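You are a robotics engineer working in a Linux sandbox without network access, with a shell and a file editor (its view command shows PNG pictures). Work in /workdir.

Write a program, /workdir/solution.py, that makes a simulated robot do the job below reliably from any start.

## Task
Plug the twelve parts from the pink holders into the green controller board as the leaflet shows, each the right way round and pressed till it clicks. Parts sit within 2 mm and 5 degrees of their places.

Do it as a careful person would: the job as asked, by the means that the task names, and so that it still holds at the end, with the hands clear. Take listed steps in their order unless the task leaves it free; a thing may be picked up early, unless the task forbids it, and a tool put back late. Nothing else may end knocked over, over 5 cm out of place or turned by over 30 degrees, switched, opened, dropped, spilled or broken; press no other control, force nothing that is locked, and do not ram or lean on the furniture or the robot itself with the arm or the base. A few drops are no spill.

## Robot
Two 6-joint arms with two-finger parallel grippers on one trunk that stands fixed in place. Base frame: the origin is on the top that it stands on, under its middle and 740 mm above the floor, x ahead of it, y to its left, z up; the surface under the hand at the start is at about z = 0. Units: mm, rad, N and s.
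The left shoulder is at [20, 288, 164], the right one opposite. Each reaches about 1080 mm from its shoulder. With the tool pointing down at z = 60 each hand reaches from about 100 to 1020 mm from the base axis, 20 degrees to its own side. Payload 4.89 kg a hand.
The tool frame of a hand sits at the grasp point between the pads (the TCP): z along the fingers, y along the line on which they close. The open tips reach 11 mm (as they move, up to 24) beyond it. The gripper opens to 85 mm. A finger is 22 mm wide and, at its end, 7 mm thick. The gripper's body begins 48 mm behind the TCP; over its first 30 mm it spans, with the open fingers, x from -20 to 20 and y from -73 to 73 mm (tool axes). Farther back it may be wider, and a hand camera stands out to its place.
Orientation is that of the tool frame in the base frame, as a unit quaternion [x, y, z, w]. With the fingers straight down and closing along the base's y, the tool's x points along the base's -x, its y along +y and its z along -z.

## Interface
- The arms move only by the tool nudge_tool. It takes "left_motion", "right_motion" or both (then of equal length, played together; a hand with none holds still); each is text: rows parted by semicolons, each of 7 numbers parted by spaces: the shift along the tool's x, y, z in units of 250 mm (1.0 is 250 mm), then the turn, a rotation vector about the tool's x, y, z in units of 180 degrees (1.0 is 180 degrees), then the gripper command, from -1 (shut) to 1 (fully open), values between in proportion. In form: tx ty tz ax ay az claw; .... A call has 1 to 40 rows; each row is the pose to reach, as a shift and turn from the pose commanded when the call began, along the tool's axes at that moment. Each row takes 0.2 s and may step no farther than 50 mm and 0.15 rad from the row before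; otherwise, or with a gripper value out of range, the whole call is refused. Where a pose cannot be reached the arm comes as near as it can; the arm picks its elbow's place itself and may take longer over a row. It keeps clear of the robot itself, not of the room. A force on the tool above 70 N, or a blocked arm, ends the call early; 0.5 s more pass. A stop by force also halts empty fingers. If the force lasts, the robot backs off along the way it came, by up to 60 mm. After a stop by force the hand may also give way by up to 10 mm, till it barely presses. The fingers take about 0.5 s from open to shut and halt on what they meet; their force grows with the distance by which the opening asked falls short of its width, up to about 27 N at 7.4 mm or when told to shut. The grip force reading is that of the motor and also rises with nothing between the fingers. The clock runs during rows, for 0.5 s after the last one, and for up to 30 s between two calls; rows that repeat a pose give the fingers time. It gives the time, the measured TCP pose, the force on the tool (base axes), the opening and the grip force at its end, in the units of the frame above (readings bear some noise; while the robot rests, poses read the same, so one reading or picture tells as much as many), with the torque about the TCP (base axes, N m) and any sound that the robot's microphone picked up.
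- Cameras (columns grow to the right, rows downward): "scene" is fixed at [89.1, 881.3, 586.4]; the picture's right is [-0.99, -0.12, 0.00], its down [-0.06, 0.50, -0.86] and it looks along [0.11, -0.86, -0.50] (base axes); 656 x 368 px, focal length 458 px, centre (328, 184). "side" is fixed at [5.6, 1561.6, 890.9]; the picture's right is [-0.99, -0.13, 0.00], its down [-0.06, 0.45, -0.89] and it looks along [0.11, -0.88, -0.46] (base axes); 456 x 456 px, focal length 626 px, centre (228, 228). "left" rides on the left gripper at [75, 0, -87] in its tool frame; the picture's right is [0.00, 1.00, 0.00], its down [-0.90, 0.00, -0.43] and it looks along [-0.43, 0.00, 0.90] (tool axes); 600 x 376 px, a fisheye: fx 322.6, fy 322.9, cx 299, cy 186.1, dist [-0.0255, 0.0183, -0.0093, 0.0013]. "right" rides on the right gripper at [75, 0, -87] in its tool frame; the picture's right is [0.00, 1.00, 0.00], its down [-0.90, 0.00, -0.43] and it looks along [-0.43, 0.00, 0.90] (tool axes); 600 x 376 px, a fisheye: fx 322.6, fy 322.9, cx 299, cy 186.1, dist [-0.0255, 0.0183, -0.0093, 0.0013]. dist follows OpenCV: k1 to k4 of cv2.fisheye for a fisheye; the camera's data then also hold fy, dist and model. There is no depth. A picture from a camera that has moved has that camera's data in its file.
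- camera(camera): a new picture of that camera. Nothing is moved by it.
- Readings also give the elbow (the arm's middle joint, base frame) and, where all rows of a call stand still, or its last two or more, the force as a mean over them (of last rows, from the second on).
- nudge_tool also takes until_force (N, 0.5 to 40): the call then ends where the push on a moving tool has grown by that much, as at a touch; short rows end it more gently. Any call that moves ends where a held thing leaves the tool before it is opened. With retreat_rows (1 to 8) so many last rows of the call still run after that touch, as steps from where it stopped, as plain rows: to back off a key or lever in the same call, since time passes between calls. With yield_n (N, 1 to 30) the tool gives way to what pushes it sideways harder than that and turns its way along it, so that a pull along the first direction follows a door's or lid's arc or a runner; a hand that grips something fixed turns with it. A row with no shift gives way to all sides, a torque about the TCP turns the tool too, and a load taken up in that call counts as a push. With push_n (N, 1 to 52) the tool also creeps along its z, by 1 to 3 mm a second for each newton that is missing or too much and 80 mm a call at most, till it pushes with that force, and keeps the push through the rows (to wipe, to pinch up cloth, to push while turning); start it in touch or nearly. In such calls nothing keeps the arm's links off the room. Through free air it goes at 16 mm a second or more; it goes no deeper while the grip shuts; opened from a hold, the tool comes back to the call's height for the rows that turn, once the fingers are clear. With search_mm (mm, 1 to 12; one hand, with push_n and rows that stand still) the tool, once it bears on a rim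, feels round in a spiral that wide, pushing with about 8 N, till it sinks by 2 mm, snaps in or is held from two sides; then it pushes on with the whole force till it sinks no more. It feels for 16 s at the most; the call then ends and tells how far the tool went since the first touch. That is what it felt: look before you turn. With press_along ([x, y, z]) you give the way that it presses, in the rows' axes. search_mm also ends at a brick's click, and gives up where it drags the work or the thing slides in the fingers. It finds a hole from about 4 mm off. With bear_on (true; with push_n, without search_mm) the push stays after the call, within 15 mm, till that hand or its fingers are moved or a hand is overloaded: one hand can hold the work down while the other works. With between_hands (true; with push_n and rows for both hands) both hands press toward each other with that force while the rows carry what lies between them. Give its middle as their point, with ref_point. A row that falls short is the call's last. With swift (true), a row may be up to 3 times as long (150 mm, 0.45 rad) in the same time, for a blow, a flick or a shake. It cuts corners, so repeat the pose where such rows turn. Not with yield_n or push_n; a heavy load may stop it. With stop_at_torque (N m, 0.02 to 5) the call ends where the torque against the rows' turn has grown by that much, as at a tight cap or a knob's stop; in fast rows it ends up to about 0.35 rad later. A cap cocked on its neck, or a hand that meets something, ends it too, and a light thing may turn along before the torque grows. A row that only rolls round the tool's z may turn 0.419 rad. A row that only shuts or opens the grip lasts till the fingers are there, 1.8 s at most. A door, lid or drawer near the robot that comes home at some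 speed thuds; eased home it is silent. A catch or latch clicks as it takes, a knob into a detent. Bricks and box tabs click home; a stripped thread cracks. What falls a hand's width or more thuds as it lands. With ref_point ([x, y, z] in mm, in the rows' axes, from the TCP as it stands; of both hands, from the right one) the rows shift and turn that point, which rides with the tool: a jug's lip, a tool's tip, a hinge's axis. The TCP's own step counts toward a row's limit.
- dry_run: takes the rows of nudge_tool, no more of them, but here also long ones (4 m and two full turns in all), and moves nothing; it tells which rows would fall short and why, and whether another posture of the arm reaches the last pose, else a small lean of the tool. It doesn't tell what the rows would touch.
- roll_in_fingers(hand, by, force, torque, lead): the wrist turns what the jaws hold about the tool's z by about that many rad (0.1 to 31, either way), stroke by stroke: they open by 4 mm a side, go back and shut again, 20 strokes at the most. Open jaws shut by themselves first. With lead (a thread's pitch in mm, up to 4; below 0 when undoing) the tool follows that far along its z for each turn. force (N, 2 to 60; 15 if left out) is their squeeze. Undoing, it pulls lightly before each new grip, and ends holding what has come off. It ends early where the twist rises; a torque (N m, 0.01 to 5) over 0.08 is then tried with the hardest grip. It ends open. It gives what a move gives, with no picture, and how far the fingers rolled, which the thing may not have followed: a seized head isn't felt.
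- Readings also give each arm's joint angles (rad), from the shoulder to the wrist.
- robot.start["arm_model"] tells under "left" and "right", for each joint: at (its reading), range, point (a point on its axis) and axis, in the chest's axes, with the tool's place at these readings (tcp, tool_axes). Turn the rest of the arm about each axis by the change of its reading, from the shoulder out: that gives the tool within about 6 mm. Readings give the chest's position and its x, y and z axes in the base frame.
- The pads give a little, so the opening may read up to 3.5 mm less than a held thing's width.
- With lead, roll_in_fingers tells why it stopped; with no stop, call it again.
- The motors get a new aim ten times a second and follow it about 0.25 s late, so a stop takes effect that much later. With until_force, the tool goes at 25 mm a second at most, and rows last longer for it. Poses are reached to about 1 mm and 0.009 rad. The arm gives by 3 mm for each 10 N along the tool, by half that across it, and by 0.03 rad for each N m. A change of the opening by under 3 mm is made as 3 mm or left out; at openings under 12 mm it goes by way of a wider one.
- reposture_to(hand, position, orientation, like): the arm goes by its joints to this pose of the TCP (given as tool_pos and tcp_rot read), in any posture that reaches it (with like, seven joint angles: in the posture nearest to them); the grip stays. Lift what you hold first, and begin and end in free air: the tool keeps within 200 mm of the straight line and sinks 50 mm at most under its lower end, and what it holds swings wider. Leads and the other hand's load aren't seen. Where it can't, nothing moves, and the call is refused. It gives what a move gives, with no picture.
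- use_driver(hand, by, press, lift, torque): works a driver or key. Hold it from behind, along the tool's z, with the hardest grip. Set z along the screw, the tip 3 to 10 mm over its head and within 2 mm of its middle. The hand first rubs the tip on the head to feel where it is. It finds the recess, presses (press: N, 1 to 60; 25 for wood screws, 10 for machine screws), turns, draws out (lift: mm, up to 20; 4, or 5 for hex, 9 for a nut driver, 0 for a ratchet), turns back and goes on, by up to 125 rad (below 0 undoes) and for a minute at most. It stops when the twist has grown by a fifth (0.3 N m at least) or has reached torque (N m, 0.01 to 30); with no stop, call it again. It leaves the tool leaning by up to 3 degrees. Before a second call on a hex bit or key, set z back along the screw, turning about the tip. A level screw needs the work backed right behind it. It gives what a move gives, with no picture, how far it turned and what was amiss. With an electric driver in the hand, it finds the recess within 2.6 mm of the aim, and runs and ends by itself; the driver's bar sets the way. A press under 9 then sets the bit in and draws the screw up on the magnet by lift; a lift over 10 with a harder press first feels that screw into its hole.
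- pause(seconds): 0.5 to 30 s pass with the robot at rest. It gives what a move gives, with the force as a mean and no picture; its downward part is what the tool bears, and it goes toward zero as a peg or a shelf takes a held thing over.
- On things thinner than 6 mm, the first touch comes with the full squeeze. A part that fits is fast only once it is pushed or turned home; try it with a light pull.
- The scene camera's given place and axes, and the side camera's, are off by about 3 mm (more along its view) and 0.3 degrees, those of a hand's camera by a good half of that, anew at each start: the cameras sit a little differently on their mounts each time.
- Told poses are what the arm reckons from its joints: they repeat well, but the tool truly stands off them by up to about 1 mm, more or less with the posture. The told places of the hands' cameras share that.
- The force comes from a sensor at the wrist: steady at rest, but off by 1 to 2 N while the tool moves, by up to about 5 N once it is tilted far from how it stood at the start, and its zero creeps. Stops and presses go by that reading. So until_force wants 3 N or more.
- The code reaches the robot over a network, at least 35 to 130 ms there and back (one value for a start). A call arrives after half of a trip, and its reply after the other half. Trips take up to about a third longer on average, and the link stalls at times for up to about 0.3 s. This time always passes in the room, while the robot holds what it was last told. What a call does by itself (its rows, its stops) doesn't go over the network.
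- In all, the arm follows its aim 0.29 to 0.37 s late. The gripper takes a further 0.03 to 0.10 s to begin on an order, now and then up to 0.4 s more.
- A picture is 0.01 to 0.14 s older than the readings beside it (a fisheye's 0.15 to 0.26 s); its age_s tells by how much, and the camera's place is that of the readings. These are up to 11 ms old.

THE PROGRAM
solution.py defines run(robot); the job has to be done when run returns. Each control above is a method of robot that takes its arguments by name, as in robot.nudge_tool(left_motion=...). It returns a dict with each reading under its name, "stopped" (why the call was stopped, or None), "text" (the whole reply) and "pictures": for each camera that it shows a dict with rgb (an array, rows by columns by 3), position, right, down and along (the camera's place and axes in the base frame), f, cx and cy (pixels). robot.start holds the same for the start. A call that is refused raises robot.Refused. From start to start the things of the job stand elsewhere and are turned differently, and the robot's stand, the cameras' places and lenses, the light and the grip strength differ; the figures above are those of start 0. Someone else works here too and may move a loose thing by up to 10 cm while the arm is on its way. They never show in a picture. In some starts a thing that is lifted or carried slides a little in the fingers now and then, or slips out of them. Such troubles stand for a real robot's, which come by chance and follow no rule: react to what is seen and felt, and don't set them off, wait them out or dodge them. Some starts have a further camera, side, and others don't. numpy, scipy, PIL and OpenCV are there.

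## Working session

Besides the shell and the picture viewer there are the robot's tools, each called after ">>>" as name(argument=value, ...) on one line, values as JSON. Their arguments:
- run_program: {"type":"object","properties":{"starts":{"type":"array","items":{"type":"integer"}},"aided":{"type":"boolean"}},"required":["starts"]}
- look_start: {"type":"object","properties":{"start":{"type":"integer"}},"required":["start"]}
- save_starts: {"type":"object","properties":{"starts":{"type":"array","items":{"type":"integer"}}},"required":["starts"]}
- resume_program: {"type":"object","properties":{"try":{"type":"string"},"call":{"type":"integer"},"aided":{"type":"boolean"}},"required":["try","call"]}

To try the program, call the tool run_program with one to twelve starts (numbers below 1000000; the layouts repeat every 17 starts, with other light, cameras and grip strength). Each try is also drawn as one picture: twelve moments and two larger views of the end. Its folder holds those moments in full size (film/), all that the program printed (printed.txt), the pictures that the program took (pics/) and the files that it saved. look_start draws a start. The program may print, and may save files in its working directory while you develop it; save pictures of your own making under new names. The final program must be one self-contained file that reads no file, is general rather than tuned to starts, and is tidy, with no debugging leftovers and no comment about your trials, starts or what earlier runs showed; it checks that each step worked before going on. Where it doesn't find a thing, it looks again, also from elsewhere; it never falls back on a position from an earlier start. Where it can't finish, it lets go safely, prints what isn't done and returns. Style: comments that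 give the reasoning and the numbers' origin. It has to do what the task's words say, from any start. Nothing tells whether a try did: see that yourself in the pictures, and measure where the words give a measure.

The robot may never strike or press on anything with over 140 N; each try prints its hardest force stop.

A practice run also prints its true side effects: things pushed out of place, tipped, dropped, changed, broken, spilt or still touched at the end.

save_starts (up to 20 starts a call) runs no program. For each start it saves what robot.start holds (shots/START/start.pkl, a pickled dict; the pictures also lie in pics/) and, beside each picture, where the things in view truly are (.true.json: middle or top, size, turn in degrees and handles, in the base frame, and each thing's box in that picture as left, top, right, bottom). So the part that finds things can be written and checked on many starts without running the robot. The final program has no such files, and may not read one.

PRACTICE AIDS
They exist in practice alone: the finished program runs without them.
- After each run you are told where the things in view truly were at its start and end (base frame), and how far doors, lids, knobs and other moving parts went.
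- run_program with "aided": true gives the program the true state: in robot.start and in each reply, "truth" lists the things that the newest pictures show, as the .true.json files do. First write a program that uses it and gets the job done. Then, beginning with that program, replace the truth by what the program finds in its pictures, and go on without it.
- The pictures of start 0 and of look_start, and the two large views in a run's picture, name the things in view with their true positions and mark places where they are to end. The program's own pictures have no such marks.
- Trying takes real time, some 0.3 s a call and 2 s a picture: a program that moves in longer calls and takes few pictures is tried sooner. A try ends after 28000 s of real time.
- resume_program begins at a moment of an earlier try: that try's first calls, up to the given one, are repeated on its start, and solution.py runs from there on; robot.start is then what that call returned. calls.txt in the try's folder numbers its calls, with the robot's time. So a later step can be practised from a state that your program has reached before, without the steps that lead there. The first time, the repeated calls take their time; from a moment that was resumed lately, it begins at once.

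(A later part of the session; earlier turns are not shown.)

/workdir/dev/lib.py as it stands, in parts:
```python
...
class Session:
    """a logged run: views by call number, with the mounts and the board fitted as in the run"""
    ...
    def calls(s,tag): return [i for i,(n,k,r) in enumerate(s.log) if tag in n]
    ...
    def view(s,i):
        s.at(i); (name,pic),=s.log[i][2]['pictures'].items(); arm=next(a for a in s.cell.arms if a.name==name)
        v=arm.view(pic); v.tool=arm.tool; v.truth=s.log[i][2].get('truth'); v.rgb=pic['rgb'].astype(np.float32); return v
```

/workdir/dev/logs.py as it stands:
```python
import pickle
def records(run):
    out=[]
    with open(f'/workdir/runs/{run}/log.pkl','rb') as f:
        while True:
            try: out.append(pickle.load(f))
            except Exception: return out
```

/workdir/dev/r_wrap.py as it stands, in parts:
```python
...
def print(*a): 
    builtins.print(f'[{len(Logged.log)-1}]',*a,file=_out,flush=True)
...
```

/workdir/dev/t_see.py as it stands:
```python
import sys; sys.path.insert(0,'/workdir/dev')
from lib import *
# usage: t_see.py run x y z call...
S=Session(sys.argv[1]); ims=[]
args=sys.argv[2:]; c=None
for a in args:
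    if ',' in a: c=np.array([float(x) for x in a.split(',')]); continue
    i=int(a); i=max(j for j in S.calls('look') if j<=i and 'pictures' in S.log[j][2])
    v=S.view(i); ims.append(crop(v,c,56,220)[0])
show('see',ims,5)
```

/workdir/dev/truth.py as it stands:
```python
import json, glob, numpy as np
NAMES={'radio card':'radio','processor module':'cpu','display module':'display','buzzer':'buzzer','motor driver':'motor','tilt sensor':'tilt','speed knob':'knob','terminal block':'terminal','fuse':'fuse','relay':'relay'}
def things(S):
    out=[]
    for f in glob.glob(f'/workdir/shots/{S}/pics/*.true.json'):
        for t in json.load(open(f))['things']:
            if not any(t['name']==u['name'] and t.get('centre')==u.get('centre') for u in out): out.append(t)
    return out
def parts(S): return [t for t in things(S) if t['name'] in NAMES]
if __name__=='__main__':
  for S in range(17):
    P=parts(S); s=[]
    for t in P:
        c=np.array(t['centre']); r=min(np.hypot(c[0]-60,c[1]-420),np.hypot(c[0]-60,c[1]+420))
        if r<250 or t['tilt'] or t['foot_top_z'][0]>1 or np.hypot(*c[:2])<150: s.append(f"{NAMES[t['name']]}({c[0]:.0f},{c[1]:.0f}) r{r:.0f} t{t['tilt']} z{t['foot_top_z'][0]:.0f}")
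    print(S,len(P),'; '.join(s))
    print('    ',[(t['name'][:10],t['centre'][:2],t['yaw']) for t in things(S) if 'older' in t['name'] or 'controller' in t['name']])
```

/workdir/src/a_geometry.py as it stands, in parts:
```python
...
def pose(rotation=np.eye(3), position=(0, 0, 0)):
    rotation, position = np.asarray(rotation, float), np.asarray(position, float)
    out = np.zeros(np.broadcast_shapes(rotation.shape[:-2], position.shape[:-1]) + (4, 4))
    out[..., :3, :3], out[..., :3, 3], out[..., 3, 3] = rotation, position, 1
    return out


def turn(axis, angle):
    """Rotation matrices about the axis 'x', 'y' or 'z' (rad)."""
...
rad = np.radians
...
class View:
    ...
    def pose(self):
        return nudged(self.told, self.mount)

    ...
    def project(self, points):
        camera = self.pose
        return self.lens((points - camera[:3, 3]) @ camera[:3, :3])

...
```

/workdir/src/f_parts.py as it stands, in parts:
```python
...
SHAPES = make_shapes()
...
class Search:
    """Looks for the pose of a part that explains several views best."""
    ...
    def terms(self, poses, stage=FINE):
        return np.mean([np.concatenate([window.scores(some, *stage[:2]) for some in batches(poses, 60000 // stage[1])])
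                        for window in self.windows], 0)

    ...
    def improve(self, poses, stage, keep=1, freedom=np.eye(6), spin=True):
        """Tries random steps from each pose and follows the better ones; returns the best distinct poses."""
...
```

```bash
cd /workdir && for s in 4 8 10 11 12; do echo "== $s"; grep -E "DROP|TROUBLE|shove|RENAMED|found|see:|again|real |STOPPED" runs/021_start$s/out.txt | grep -v "for practice" | sed 1d | cut -c1-130; done
```

```text
== 4
[55]    push [-0.03  0.84  0.08] [ 0.2 -0.2  1.3] snap [[-0.7, 0.5, -5.5]]  it sank and bears again, or is held from two sides; th
[76]    push [-0.24  0.43 -1.62] [-0.7 -0.4  0.5] snap [[0.0, 0.3, -7.2]] it sank and bears again, or is held from two sides; the 
[93]    DROP display [ 379. -157.   88.] 0.78
[104]    found display [ 451. -150.    9.] 0.47 in 3
[123]    push [ 0.02  0.53 -2.32] [0.9 0.2 1.2] snap [[0.1, 0.0, -8.1]]  it sank and bears again, or is held from two sides; the c
[147]    push [-0.41  0.05 -9.74] [-1.   0.6  2.5] snap [[-0.9, 0.2, -15.7]] it sank and bears again, or is held from two sides; t
[147]    push [-0.41  0.05 -9.74] [-1.   0.6  2.5] snap [[-0.9, 0.2, -15.7]] it sank and bears again, or is held from two sides; t
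[163]    DROP tilt [314. -61.  89.] 1.00
[174]    found tilt [ 263. -125.   27.] 0.34 in 3
[195]    push [-0.4  -0.23 -1.33] [ 1.  -1.4  1.2] snap [[-0.6, -0.4, -5.6]]  it sank and bears again, or is held from two sides; 
[214]    push [ -0.31  -0.39 -11.32] [ 0.1 -0.9  2.3] snap [[-0.6, -0.5, -21.5]]  it sank and bears again, or is held from two sid
[214]    push [ -0.31  -0.39 -11.32] [ 0.1 -0.9  2.3] snap [[-0.6, -0.5, -21.5]]  it sank and bears again, or is held from two sid
[236]    push [-0.26  0.12  0.11] [-0.1 -0.2  0.5] snap [[-0.1, -0.2, -5.0]] it sank and bears again, or is held from two sides; t
[280]    push [ 0.31 -0.43  0.09] [ 0.1 -0.4  1.1] snap [[0.3, -0.6, -1.4]] it sank and bears again, or is held from two sides; th
[300]    DROP fuse [401. 230.  71.] 0.41
[310]    found fuse [391. 231.   4.] 0.51 in 3
[327]    DROP fuse [451.  24. 102.] 0.85
[338]    found fuse [450.   3.  12.] 0.43 in 3
[354]    push [-0.28  0.74  0.58] [-1.   0.8  1.7] snap [[-0.2, 0.3, -6.9]] it sank and bears again, or is held from two sides; th
[370]    DROP relay [240. -95.  93.] 0.72
[382]    found relay [241. -95.  27.] 0.44 in 3
[395]    DROP relay [ 259. -116.   97.] 0.82
[406]    found relay [280. -85.  21.] 0.33 in 3
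[446]    push [-0.58  0.29 -0.62] [-0.4  0.6  2.4] snap [[0.2, -0.2, -6.4]] it sank and bears again, or is held from two sides; th
[465]    push [-0.13  0.18  0.28] [-0.4  0.   1.5] snap [[-0.5, -0.3, -5.0]] it sank and bears again, or is held from two sides; t
[509]    push [0.24 0.04 0.18] [0.1 0.4 1.5] snap [[0.2, 0.3, -5.0]] it sank and bears again, or is held from two sides; the comm
[520] real 1290 cpu 86 MB 435
== 8
[57]    push [ 0.09 -0.7   0.91] [-0.5 -1.   2.2] snap [[0.1, -1.4, -1.0]] it sank and bears again, or is held from two sides; the
[75]    DROP cpu [314.  72. 103.] 0.76
[86]    found cpu [254. 130.  18.] 0.55 in 3
[104]    push [-0.9  -0.16 -0.16] [-0.3  0.1  1.6] snap [[-0.3, -0.3, -5.3]] it sank and bears again, or is held from two sides; t
[125]    push [ 0.33  0.03 -0.85] [0.3 1.4 2. ] snap [[-0.2, 0.2, -5.5]]  it sank and bears again, or is held from two sides; the 
[145]    DROP buzzer [229. -61. 105.] 0.39
[157]    found buzzer [225. -33.  23.] 0.36 in 3
[175]    DROP buzzer [387. 211. 137.] 0.70
[189]    found buzzer [397. 115.  13.] 0.33 in 3
[209]    DROP buzzer [403. 220.  78.] 1.00
[221]    found buzzer [439. 219.  11.] 0.36 in 3
[261]    DROP buzzer [ 313. -125.   94.] 1.00
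[273]    found buzzer [ 285. -189.   12.] 0.24 in 3
[311]    DROP buzzer [ 313. -126.  111.] 0.80
[323]    found buzzer [ 240. -182.   12.] 0.34 in 3
[358]    STOPPED stopped in row 21 (left hand): the held thing left the tool; the commanded pose is now the measured one
[359] TROUBLE the left hand has lost its load
[368]    found buzzer [ 358. -366.   13.] 0.39 in 3
[412]    push [ 0.01  0.91 -0.3 ] [ 1.5 -0.6  2.4] snap [[0.3, 1.0, -5.6]] it sank and bears again, or is held from two sides; the
[412]    push [ 0.01  0.91 -0.3 ] [ 1.5 -0.6  2.4] snap [[0.3, 1.0, -5.6]] it sank and bears again, or is held from two sides; the
[435]    push [ 0.23 -0.58 -0.14] [-0.2  0.   3. ] snap [[0.2, -0.7, -5.4]]  it sank and bears again, or is held from two sides; t
[454]    push [-0.56  0.57 -0.33] [-0.7  0.6  2.5] snap [[-0.6, 0.3, -7.7]]  it sank and bears again, or is held from two sides; t
[454]    push [-0.56  0.57 -0.33] [-0.7  0.6  2.5] snap [[-0.6, 0.3, -7.7]]  it sank and bears again, or is held from two sides; t
[473]    STOPPED stopped in row 17 (left hand): the held thing left the tool; the commanded pose is now the measured one
[474] TROUBLE the left hand has lost its load
[488]    found motor [279.  12.  28.] 0.21 in 3
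[531]    push [ 1.14  0.11 -0.44] [ 2.5 -0.5  3.8] snap [[1.3, 0.5, -5.7]] it sank and bears again, or is held from two sides; the
[545]    push [-1.2  -0.33 -0.43] [1.2 0.3 1.9] snap [[-0.4, -0.4, -5.2]] it sank and bears again, or is held from two sides; the 
[566]    push [-0.94 -0.4   0.3 ] [-0.9  0.4  2.8] snap [[-0.2, -0.2, -6.6]]  it sank and bears again, or is held from two sides; 
[587]    push [0.03 1.21 0.45] [-1.6  0.1  2.4] snap [[-0.6, 0.3, -5.1]]  it sank and bears again, or is held from two sides; the 
[612]    push [1.2  0.27 0.1 ] [1.8 0.8 1.5] snap [[0.7, 0.7, -5.7]] it sank and bears again, or is held from two sides; the comm
[678]    push [-0.33 -0.97 -0.25] [2.1 1.  3.7] snap [[-0.5, -0.5, -5.4]] it sank and bears again, or is held from two sides; the 
[691] real 1814 cpu 138 MB 453
== 10
[85]    push [-0.76 -0.25  1.59] [0.3 0.3 1.2] snap [[-0.7, -0.6, -5.6]]  it sank and bears again, or is held from two sides; the 
[98] TROUBLE the cpu has moved
[111]    found cpu [117. 149.   9.] 0.58 in 3
[126]    DROP cpu [151. 142.  78.] 0.14
[137]    found cpu [149. 135.   8.] 0.58 in 3
[158]    push [-0.38 -0.41 -0.41] [-0.5  0.   1.7] snap [[-0.2, 0.0, -5.4]]  it sank and bears again, or is held from two sides; t
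[175]    DROP display [364. -20.  90.] 1.00
[186]    found display [362. -20.  30.] 0.37 in 3
[199]    DROP display [364. -20.  90.] 1.00
[211]    found display [363. -21.  29.] 0.38 in 3
[229]    push [-0.08 -0.62 -0.4 ] [ 0.  -0.6  0.8] snap [[0.3, -0.1, -5.6]]  it sank and bears again, or is held from two sides; t
[249]    push [ 0.03 -0.02 -0.01] [-0.5  0.2  0.9] snap [[-0.1, 0.0, -5.0]] it sank and bears again, or is held from two sides; th
[249]    push [ 0.03 -0.02 -0.01] [-0.5  0.2  0.9] snap [[-0.1, 0.0, -5.0]] it sank and bears again, or is held from two sides; th
[267]    STOPPED stopped in row 21 (right hand): the held thing left the tool; the commanded pose is now the measured one
[268] TROUBLE the right hand has lost its load
[277]    found tilt [209.  38.  10.] 0.27 in 3
[315]    DROP tilt [314.  39.  90.] 1.00
[325]    found tilt [277.  14.  21.] 0.49 in 3
[340]    DROP tilt [313.  38.  91.] 1.00
[352]    found tilt [291.  74.  24.] 0.28 in 3
[392]    push [-1.08  0.12 -0.52] [-0.3 -1.1  1.7] snap [[-0.8, -0.6, -5.6]]  it sank and bears again, or is held from two sides; 
[414]    push [-0.3   0.15 -0.12] [-1.7  1.4  0.8] snap [[-0.1, 0.4, -7.4]] it sank and bears again, or is held from two sides; th
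[414]    push [-0.3   0.15 -0.12] [-1.7  1.4  0.8] snap [[-0.1, 0.4, -7.4]] it sank and bears again, or is held from two sides; th
[435]    push [-0.39  0.94 -0.49] [ 0.8 -1.5  1.2] snap [[-0.5, 0.4, -5.6]]  it sank and bears again, or is held from two sides; t
[457]    push [-0.96  0.53  1.5 ] [-0.3 -1.1  0.7] snap [[-1.2, 0.4, -5.8]] it sank and bears again, or is held from two sides; th
[476]    push [-1.51  0.64  0.08] [-1.9  0.5  1.3] snap [[-1.2, 0.1, -6.1]] it sank and bears again, or is held from two sides; th
[498]    push [-1.95  0.36  0.11] [-0.2 -0.6  1.5] snap [[-1.2, -0.4, -5.3]]  it sank and bears again, or is held from two sides; 
[544]    push [-0.87  0.03 -0.12] [0.8 0.3 0.5] snap [[-0.8, 0.2, -0.9]] it sank and bears again, or is held from two sides; the c
[582]    STOPPED stopped in row 14 (right hand): the held thing left the tool; the commanded pose is now the measured one
[583] TROUBLE the right hand has lost its load
[593]    found terminal [ 505. -183.    6.] 0.37 in 3
[633]    push [-0.15  0.63 -0.02] [-0.9 -2.2  2.3] snap [[-0.7, 0.6, -5.6]]  it sank and bears again, or is held from two sides; t
[646] real 1692 cpu 119 MB 442
== 11
[57]    push [ 1.08 -1.91 -0.48] [0.1 0.7 3.2] snap [[0.4, -1.4, -7.0]]  it sank and bears again, or is held from two sides; the c
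[73]    DROP cpu [300. 117.  89.] 0.80
[84]    found cpu [265. 126.  27.] 0.48 in 3
[100]    DROP cpu [294. 100.  88.] 0.67
[111]    found cpu [285. 122.  23.] 0.52 in 3
[129]    push [ 0.87 -1.33 -0.4 ] [ 0.2 -0.3  1.2] snap [[-0.6, -0.3, -6.6]] it sank and bears again, or is held from two sides; t
[148]    push [-0.16  2.05 -2.39] [0.2 0.1 1.2] snap [[-0.3, 1.7, -7.3]] it sank and bears again, or is held from two sides; the c
[164]    DROP buzzer [ 299. -282.   90.] 0.20
[177]    found buzzer [ 295. -410.   11.] 0.44 in 3
[194]    DROP buzzer [ 413. -275.  104.] 0.69
[205]    found buzzer [ 553. -339.    9.] 0.40 in 3
[219] TROUBLE the buzzer has moved
[237]    STOPPED stopped in row 13 (left hand): the held thing left the tool; the commanded pose is now the measured one
[238] TROUBLE the left hand has lost its load
[246]    found buzzer [493. 249.  12.] 0.28 in 3
[310]    STOPPED stopped in row 19 (left hand): the held thing left the tool; the commanded pose is now the measured one
[311] TROUBLE the left hand has lost its load
[319]    found buzzer [497. 312.  13.] 0.42 in 3
[333]    STOPPED stopped in row 10 (left hand): the held thing left the tool; the commanded pose is now the measured one
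[334] TROUBLE the left hand has lost its load
[341]    found buzzer [493. 282.  11.] 0.44 in 3
[360]    push [ 0.75 -0.4  -0.39] [ 1.3 -0.9  0.2] snap [[0.5, 0.6, -2.1]] it sank and bears again, or is held from two sides; the
[360]    push [ 0.75 -0.4  -0.39] [ 1.3 -0.9  0.2] snap [[0.5, 0.6, -2.1]] it sank and bears again, or is held from two sides; the
[378]    DROP tilt [264.  91.  92.] 1.00
[390]    found tilt [266.  52.  21.] 0.49 in 3
[407]    push [ 0.6  -2.67 -0.66] [ 0.3 -1.1  1. ] snap [[-0.2, -1.9, -6.6]] it sank and bears again, or is held from two sides; t
[432]    push [-0.16  0.07 -9.11] [ 0.3 -1.4  1.4] snap [[-0.5, 0.8, -17.4]] it sank and bears again, or is held from two sides; t
[432]    push [-0.16  0.07 -9.11] [ 0.3 -1.4  1.4] snap [[-0.5, 0.8, -17.4]] it sank and bears again, or is held from two sides; t
[452]    push [ 0.48 -0.76 -1.05] [-0.3 -1.2  1.3] snap [[0.5, -1.3, -2.3]] it sank and bears again, or is held from two sides; th
[473]    push [ 0.05  0.32 -0.08] [ 1.  -0.9  1.2] snap [[-0.2, 0.3, -5.2]] it sank and bears again, or is held from two sides; th
[494]    push [-0.98  0.68 -1.05] [-0.2  1.6  2. ] snap [[-0.1, 0.8, -8.2]]  it sank and bears again, or is held from two sides; t
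[516]    push [ 0.43 -0.97  1.03] [0.7 0.3 1.1] snap [[0.0, -0.5, -6.8]] it sank and bears again, or is held from two sides; the c
[541]    push [ 0.98 -4.71  5.15] [-0.3  2.   1.9] None [[1.3, -4.5, -1.1]]  it sank and bears again, or is held from two sides; t
[550] TROUBLE the terminal doesn't go in
[597]    push [-0.09 -2.58 -0.44] [ 1.5 -1.4  0.3] snap [[-0.9, -1.4, -5.8]] it sank and bears again, or is held from two sides; t
[644]    push [-0.11 -1.19 -0.39] [-0.5  1.2  1.5] snap [[-0.1, -1.3, -6.3]]  it sank and bears again, or is held from two sides; 
[682]    push [ 1.04 -0.96  1.84] [-0.5 -1.2  0.8] snap [[-0.4, 0.0, -5.3]] it sank and bears again, or is held from two sides; th
[699]    STOPPED stopped in row 5 (left hand): the held thing left the tool; the commanded pose is now the measured one
[701] TROUBLE the left hand has lost its load
[708]    found fuse [214.  87.  27.] 0.29 in 3
[755] real 2015 cpu 150 MB 423
== 12
[50]    found radio [189. 205.  10.] 0.43 in 3
[64]    DROP radio [362.  98.  92.] 1.00
[75]    found radio [363.  97.  24.] 0.42 in 3
[106]    push [1.23 0.21 2.76] [-1.   0.2  1.1] snap [[1.3, 0.8, -6.4]] it sank and bears again, or is held from two sides; the co
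[125]    push [-0.42 -0.54  0.11] [-1.1 -0.6  1.3] snap [[-0.2, -0.6, -5.7]] it sank and bears again, or is held from two sides; t
[200]    push [-0.14  0.2  -0.29] [-1.1 -0.8  1.4] snap [[0.4, 0.2, -5.4]] it sank and bears again, or is held from two sides; the
[200]    push [-0.14  0.2  -0.29] [-1.1 -0.8  1.4] snap [[0.4, 0.2, -5.4]] it sank and bears again, or is held from two sides; the
[244]    push [-1.03 -0.26 -0.14] [ 1.8 -0.5  0.9] snap [[-0.5, -0.4, -1.1]]  it sank and bears again, or is held from two sides; 
[264]    push [-0.74  0.85  0.13] [-0.2 -1.3  0.5] snap [[-0.2, 0.6, -1.1]] it sank and bears again, or is held from two sides; th
[264]    push [-0.74  0.85  0.13] [-0.2 -1.3  0.5] snap [[-0.2, 0.6, -1.1]] it sank and bears again, or is held from two sides; th
[279]    DROP motor [312.  98.  91.] 1.00
[293]    found motor [291.  70.  24.] 0.43 in 3
[310]    push [-0.34 -0.15  0.09] [-0.2 -0.6  1. ] snap [[-0.5, 0.3, -5.2]] it sank and bears again, or is held from two sides; th
[321]    STOPPED stopped in row 6 (left hand): the held thing left the tool; the commanded pose is now the measured one
[322] TROUBLE the left hand has lost its load
[330]    found motor [ 381. -155.   14.] 0.29 in 3
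[347]    DROP motor [ 543. -240.   82.] 0.89
[358]    found motor [ 654. -185.   11.] 0.24 in 3
[378]    push [-0.07  0.15  0.12] [0.6 0.9 0.6] snap [[-0.4, -0.1, -5.5]]  it sank and bears again, or is held from two sides; the
[421]    push [ 0.8  -2.39  0.03] [-0.8 -1.7  0.5] snap [[0.3, -2.1, -6.5]]  it sank and bears again, or is held from two sides; t
[438]    DROP relay [ 285. -123.  106.] 0.62
[450]    found relay [ 278. -201.   19.] 0.41 in 3
[489]    STOPPED stopped in row 17 (left hand): the held thing left the tool; the commanded pose is now the measured one
[490] TROUBLE the left hand has lost its load
[498]    found relay [155.  56.  15.] 0.47 in 3
[517]    push [-0.33 -0.85 -0.74] [-0.2 -1.2  0.3] snap [[0.0, -0.7, -5.6]] it sank and bears again, or is held from two sides; th
[534]    STOPPED stopped in row 5 (right hand): the held thing left the tool; the commanded pose is now the measured one
[535] TROUBLE the right hand has lost its load
[554]    found terminal [411. 112.  11.] 0.44 in 3
[571]    DROP terminal [321.  94.  89.] 0.62
[584]    found terminal [337.  72.  24.] 0.29 in 3
[601]    DROP terminal [402. 246. 104.] 0.59
[612]    found terminal [450. 317.  12.] 0.35 in 3
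[651]    STOPPED stopped in row 9 (right hand): the held thing left the tool; the commanded pose is now the measured one
[652] TROUBLE the right hand has lost its load
[659]    found terminal [138. 112.  12.] 0.48 in 3
[676]    push [-0.45 -0.16  0.03] [-0.2  0.8 -0.3] snap [[-0.4, 0.4, -1.1]] it sank and bears again, or is held from two sides; th
[692]    push [ 0.2  -0.93 -0.15] [-1.   0.4  0.3] snap [[0.1, -0.4, -1.1]] it sank and bears again, or is held from two sides; th
[703] real 1806 cpu 122 MB 442
```

```bash
cd /workdir && cat > dev/t_q.py <<'EOF'
import sys; sys.path.insert(0,'/workdir/dev')
import numpy as np, os
from logs import records
np.set_printoptions(precision=2, suppress=True, linewidth=200)
Q={'pick':[],'look':[],'survey':[]}
for run in sorted(os.listdir('/workdir/runs')):
    if run[:3] not in('019','020','021'): continue
    L=records(run)
    for i,(n,k,r) in enumerate(L):
        s='left' if 'left_motion' in k else 'right' if 'right_motion' in k else None
        if not s or i+1>=len(L): continue
        q=np.delete(r[s+'_joint angles'],2)
        if 'pick/slide' in n or 'set_down/slide' in n: key='pick'
        elif 'camera' in L[i+1][0] and 'see' in n: key='survey' if 'map_bench' in n else 'look'
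        else: continue
        Q[key].append(q)
        if (q[0]>1.9 or q[0]<-1.2): print(run,i,key,s,q,np.round(r[s+'_tool_pos']))
for k,q in Q.items(): print(k,len(q),np.min(q,0),np.max(q,0),np.percentile(np.array(q)[:,0],[1,99]))
EOF
python dev/t_q.py | tail -30; python dev/t_see.py 021_start9 266,-457,10 146 148 150 152 155 385,-170,10 209 211 213 216 222 480,-351,10 237 239 241 244 248 323,-78,30 378 380 382 385
```

```text
019_start2 182 pick right [-1.65  0.39  2.11  2.44  1.03 -1.66] [ 281. -925.   32.]
019_start2 183 pick right [-1.65  0.4   2.11  2.46  1.03 -1.66] [ 281. -924.   27.]
019_start2 187 look right [-1.26  0.42  1.86  2.28  1.57 -1.25] [ 363. -924.   55.]
019_start2 189 look right [-1.22  0.4   2.12  2.87  1.96  0.8 ] [ 291. -936.   62.]
019_start2 196 pick right [-1.37  0.4   1.96  2.36  1.57 -2.51] [ 298. -923.   35.]
019_start2 252 look right [-1.29 -0.53  2.7   2.17  1.57 -1.82] [ 246. -583.   66.]
019_start2 261 pick right [-1.49 -0.3   2.71  2.29  1.65  2.55] [ 193. -617.   28.]
019_start2 297 look right [-1.21  0.45  1.81  2.26  1.57  0.36] [ 392. -921.   55.]
019_start2 299 look right [-1.37  0.35  1.99  2.16  1.07 -1.94] [ 401. -850.   66.]
019_start2 314 look right [-1.47 -0.85  2.36  1.54  1.31  1.68] [ 274. -576.  237.]
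019_start2 319 look right [-1.53 -0.89  2.5   1.62  1.31 -1.53] [ 263. -577.  184.]
019_start2 354 look right [-1.21 -0.02  2.39  2.37  1.57 -1.2 ] [ 316. -714.   68.]
019_start2 357 look right [-1.27  0.09  2.36  2.51  1.82  1.34] [ 251. -784.   59.]
019_start2 363 pick right [-1.45 -0.14  2.62  2.6   1.49 -0.59] [ 249. -711.   48.]
019_start2 378 look right [-1.21 -0.54  2.71  1.96  2.06  1.99] [ 137. -562.   79.]
019_start2 397 look right [-1.22  0.09  2.17  1.75  1.66  2.99] [ 272. -671.   76.]
019_start2 515 look right [-1.24 -0.52  2.68  2.25  1.32 -1.23] [ 319. -579.   88.]
020_start6 20 survey right [-1.23 -0.68  2.29  1.41  1.74 -0.69] [ 207. -554.  227.]
020_start6 82 look right [-1.58 -0.41  2.66  2.03  1.7  -0.51] [ 161. -602.   52.]
020_start6 84 look right [-1.46 -0.38  2.73  2.29  2.09  1.7 ] [  96. -624.   66.]
020_start6 91 pick right [-1.23 -0.28  2.72  2.12  2.   -0.91] [ 146. -563.   34.]
020_start6 102 look right [-1.27 -0.28  2.64  2.35  1.57  0.29] [ 263. -628.   52.]
020_start6 105 look right [-1.36 -0.27  2.53  1.75  1.73  2.87] [ 188. -556.   67.]
021_start9 298 survey left [-2.35 -0.43  2.4   1.58  1.93 -0.71] [-40. 591. 150.]
021_start9 339 survey right [2.69 0.06 2.02 1.39 1.17 0.45] [-312. -492.  163.]
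021_start9 410 survey left [-2.35 -0.42  2.4   1.58  1.93 -0.71] [-40. 592. 150.]
021_start9 451 survey right [2.77 0.04 1.92 1.18 1.47 0.11] [-259. -464.  199.]
pick 475 [-1.7  -0.36  0.04  0.61  0.53 -3.  ] [1.44 1.43 2.75 3.98 2.35 3.01] [-1.46  1.32]
look 1293 [-1.91 -1.    0.38  0.89  0.8  -3.  ] [1.71 1.24 2.75 3.32 2.31 3.  ] [-1.41  1.28]
survey 237 [-2.35 -0.72  0.38  1.09  0.88 -1.82] [2.77 1.02 2.64 2.5  2.26 2.  ] [-1.4   1.89]
```

View /workdir/v/see.png

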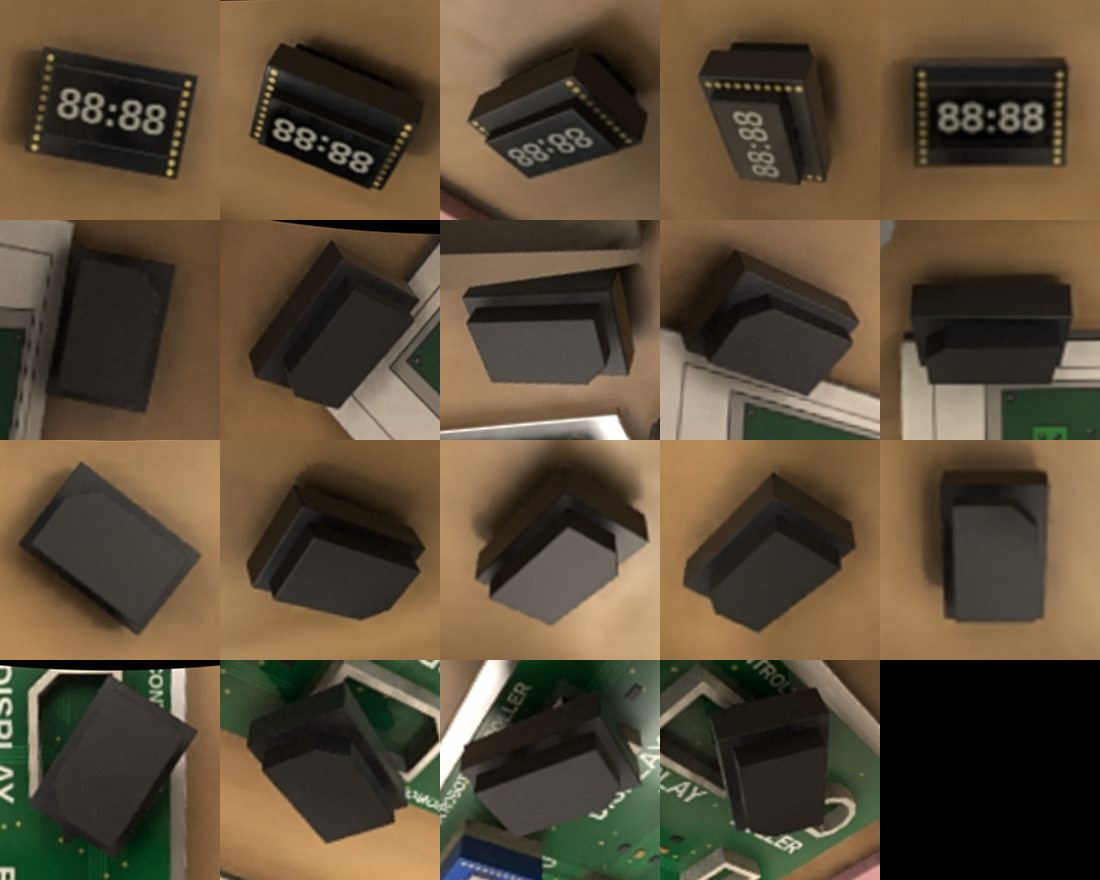

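```bash
cd /workdir && cat > dev/t_disp.py <<'EOF'
import sys; sys.path.insert(0,'/workdir/dev')
from lib import *
S=Session('021_start9'); sh=SHAPES['display']; print([a.mount*(1,1,1,57,57,57) for a in S.cell.arms])
for ids,c,yaw,flip in (((146,148,150,152,155),(266,-457,10),79,0),((177,179,181,183,186),(485,-353,10),-150,0),((237,239,241,244,248),(480,-351,10),53,1)):
    R=turn('z',rad(yaw))@turn('x',np.pi*flip); T=pose(R,np.array(c)-R@sh.middle)
    for i in ids:
        i=max(j for j in S.calls('look') if j<=i and 'pictures' in S.log[j][2]); v=S.view(i)
        s=Search(sh,[v],np.array(c,float)); w=s.windows[0]; F=np.zeros((6,6)); F[:3,:2]=w.axes[:2].T
        p=s.improve(s.improve(T[None],s.CLOSE,1,F),s.FINE,1,F)[0]
        print(i,v.arm.name,'eye',(v.eye-c).round(),'shift',(p-T)[:3,3],'cam',(p-T)[:3,3]@v.pose[:3,:3],s.terms(p[None])[0],s.terms(T[None])[0],'px',v.project(np.array(c,float)).round())
EOF
python dev/t_disp.py; grep -h "board 0" runs/021_start9/out.txt | head -4; for r in runs/02[01]_*; do echo $r $(head -1 $r/out.txt | cut -c1-12) $(grep -E "hover" $r/out.txt | sed 's/.*\[ *//' | awk '{d=sqrt($1*$1+$2*$2); if(d<6){s+=d*d;n++}} END{print sqrt(s/n)}'); done
```

```text
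[array([ 1.49,  1.24,  2.05, -0.06,  0.08,  0.21]), array([-1.08, -0.65, -0.33, -0.07, -0.02,  0.06])]
145 right eye [-13.  -0. 131.] shift [0.48 0.19 0.05] cam [0.2  0.45 0.17] [0.63 0.15 0.43 0.58] [0.63 0.17 0.23 0.44] px [300.  73.]
148 right eye [ 85. -18.  95.] shift [-1.14 -1.4   0.75] cam [0.64 1.56 0.98] [0.61 0.08 0.38 0.36] [ 0.62  0.03  0.17 -0.15] px [143.  73.]
150 right eye [  47. -106.   89.] shift [-1.85 -0.53  0.34] cam [1.39 1.04 0.9 ] [0.45 0.01 0.46 0.23] [ 0.41  0.02  0.19 -0.02] px [144. 140.]
152 right eye [64. 92. 90.] shift [ 0.36 -1.24  1.  ] cam [0.36 1.53 0.45] [0.57 0.01 0.38 0.25] [0.6  0.   0.29 0.03] px [150. 135.]
155 right eye [-47.   5. 173.] shift [ 0.21 -0.07  0.06] cam [-0.03  0.23 -0.02] [0.64 0.   0.42 0.52] [0.63 0.   0.39 0.51] px [306. 212.]
177 right eye [ -3. -11. 133.] shift [-1.78 -0.3  -0.06] cam [ 1.78 -0.3  -0.08] [0.69 0.12 0.44 0.55] [ 0.63  0.15  0.13 -0.15] px [293.  68.]
179 right eye [-86.  46.  93.] shift [ 0.19 -1.28  0.81] cam [-1.01  1.13  0.21] [0.58 0.   0.46 0.34] [0.51 0.   0.27 0.03] px [307. 134.]
181 right eye [80. 47. 94.] shift [-0.91 -1.81  1.67] cam [1.11 2.34 0.45] [0.51 0.03 0.31 0.27] [ 0.43  0.1   0.11 -0.03] px [301. 124.]
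183 right eye [ 65. -64.  96.] shift [-2.3  -1.97  0.24] cam [1.98 1.49 1.76] [0.45 0.14 0.52 0.05] [ 0.35  0.18  0.25 -0.11] px [135.  75.]
186 right eye [-42.  62. 153.] shift [ 0.07 -1.38  0.58] cam [-0.64  1.35  0.01] [0.49 0.   0.57 0.47] [ 0.43  0.    0.19 -0.01] px [308. 188.]
236 right eye [-10.  -3. 133.] shift [-0.43 -0.15 -0.04] cam [-0.15 -0.4  -0.16] [ 0.68  0.17  0.57 -0.  ] [ 0.68  0.1   0.43 -0.  ] px [305.  66.]
239 right eye [88. 19. 97.] shift [-1.87 -1.11  1.92] cam [ 1.89  2.19 -0.21] [ 0.58  0.02  0.34 -0.  ] [ 0.42  0.19  0.14 -0.  ] px [455.  78.]
241 right eye [ -1. -98.  91.] shift [-2.04  0.24  0.23] cam [2.04 0.33 0.07] [ 0.52  0.13  0.38 -0.  ] [ 0.48  0.14  0.09 -0.  ] px [297. 138.]
244 right eye [-4. 92. 92.] shift [-0.72 -1.53  1.49] cam [-0.72  2.1   0.4 ] [ 0.62  0.01  0.31 -0.  ] [ 0.44  0.1   0.09 -0.  ] px [308. 129.]
248 right eye [-48. -64. 155.] shift [-1.15  0.51 -0.14] cam [ 1.22 -0.33  0.  ] [ 0.57  0.03  0.49 -0.  ] [ 0.55  0.05  0.16 -0.  ] px [301. 196.]
[38] board 0.45 [260.24 -40.3   -0.13] 6 [ 0.77  1.35  2.1  -0.    0.01  0.  ] [-0.91 -0.59 -0.4  -0.   -0.    0.  ]
[118]    board 0.63 [ 0.33 -0.21 -0.    0.    0.   -0.  ]
[138]    board 0.62 [-0.04  0.05  0.    0.    0.   -0.  ]
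[162]    board 0.58 [-0.39 -0.11 -0.    0.    0.    0.  ]
runs/020_start3 [37] board 0 1.13692
runs/020_start33 [36] board 0 0.759706
runs/020_start4 [38] board 0 1.13093
runs/020_start5 [36] board 0 0.835615
runs/020_start6 [40] board 0 0.736987
runs/020_start7 [38] board 0 0.893748
runs/021_start10 [37] board 0 0.90654
runs/021_start11 [37] board 0 1.23646
runs/021_start12 [36] board 0 1.07137
runs/021_start4 [38] board 0 0.800092
runs/021_start8 [38] board 0 0.937086
runs/021_start9 [38] board 0 1.81508
```

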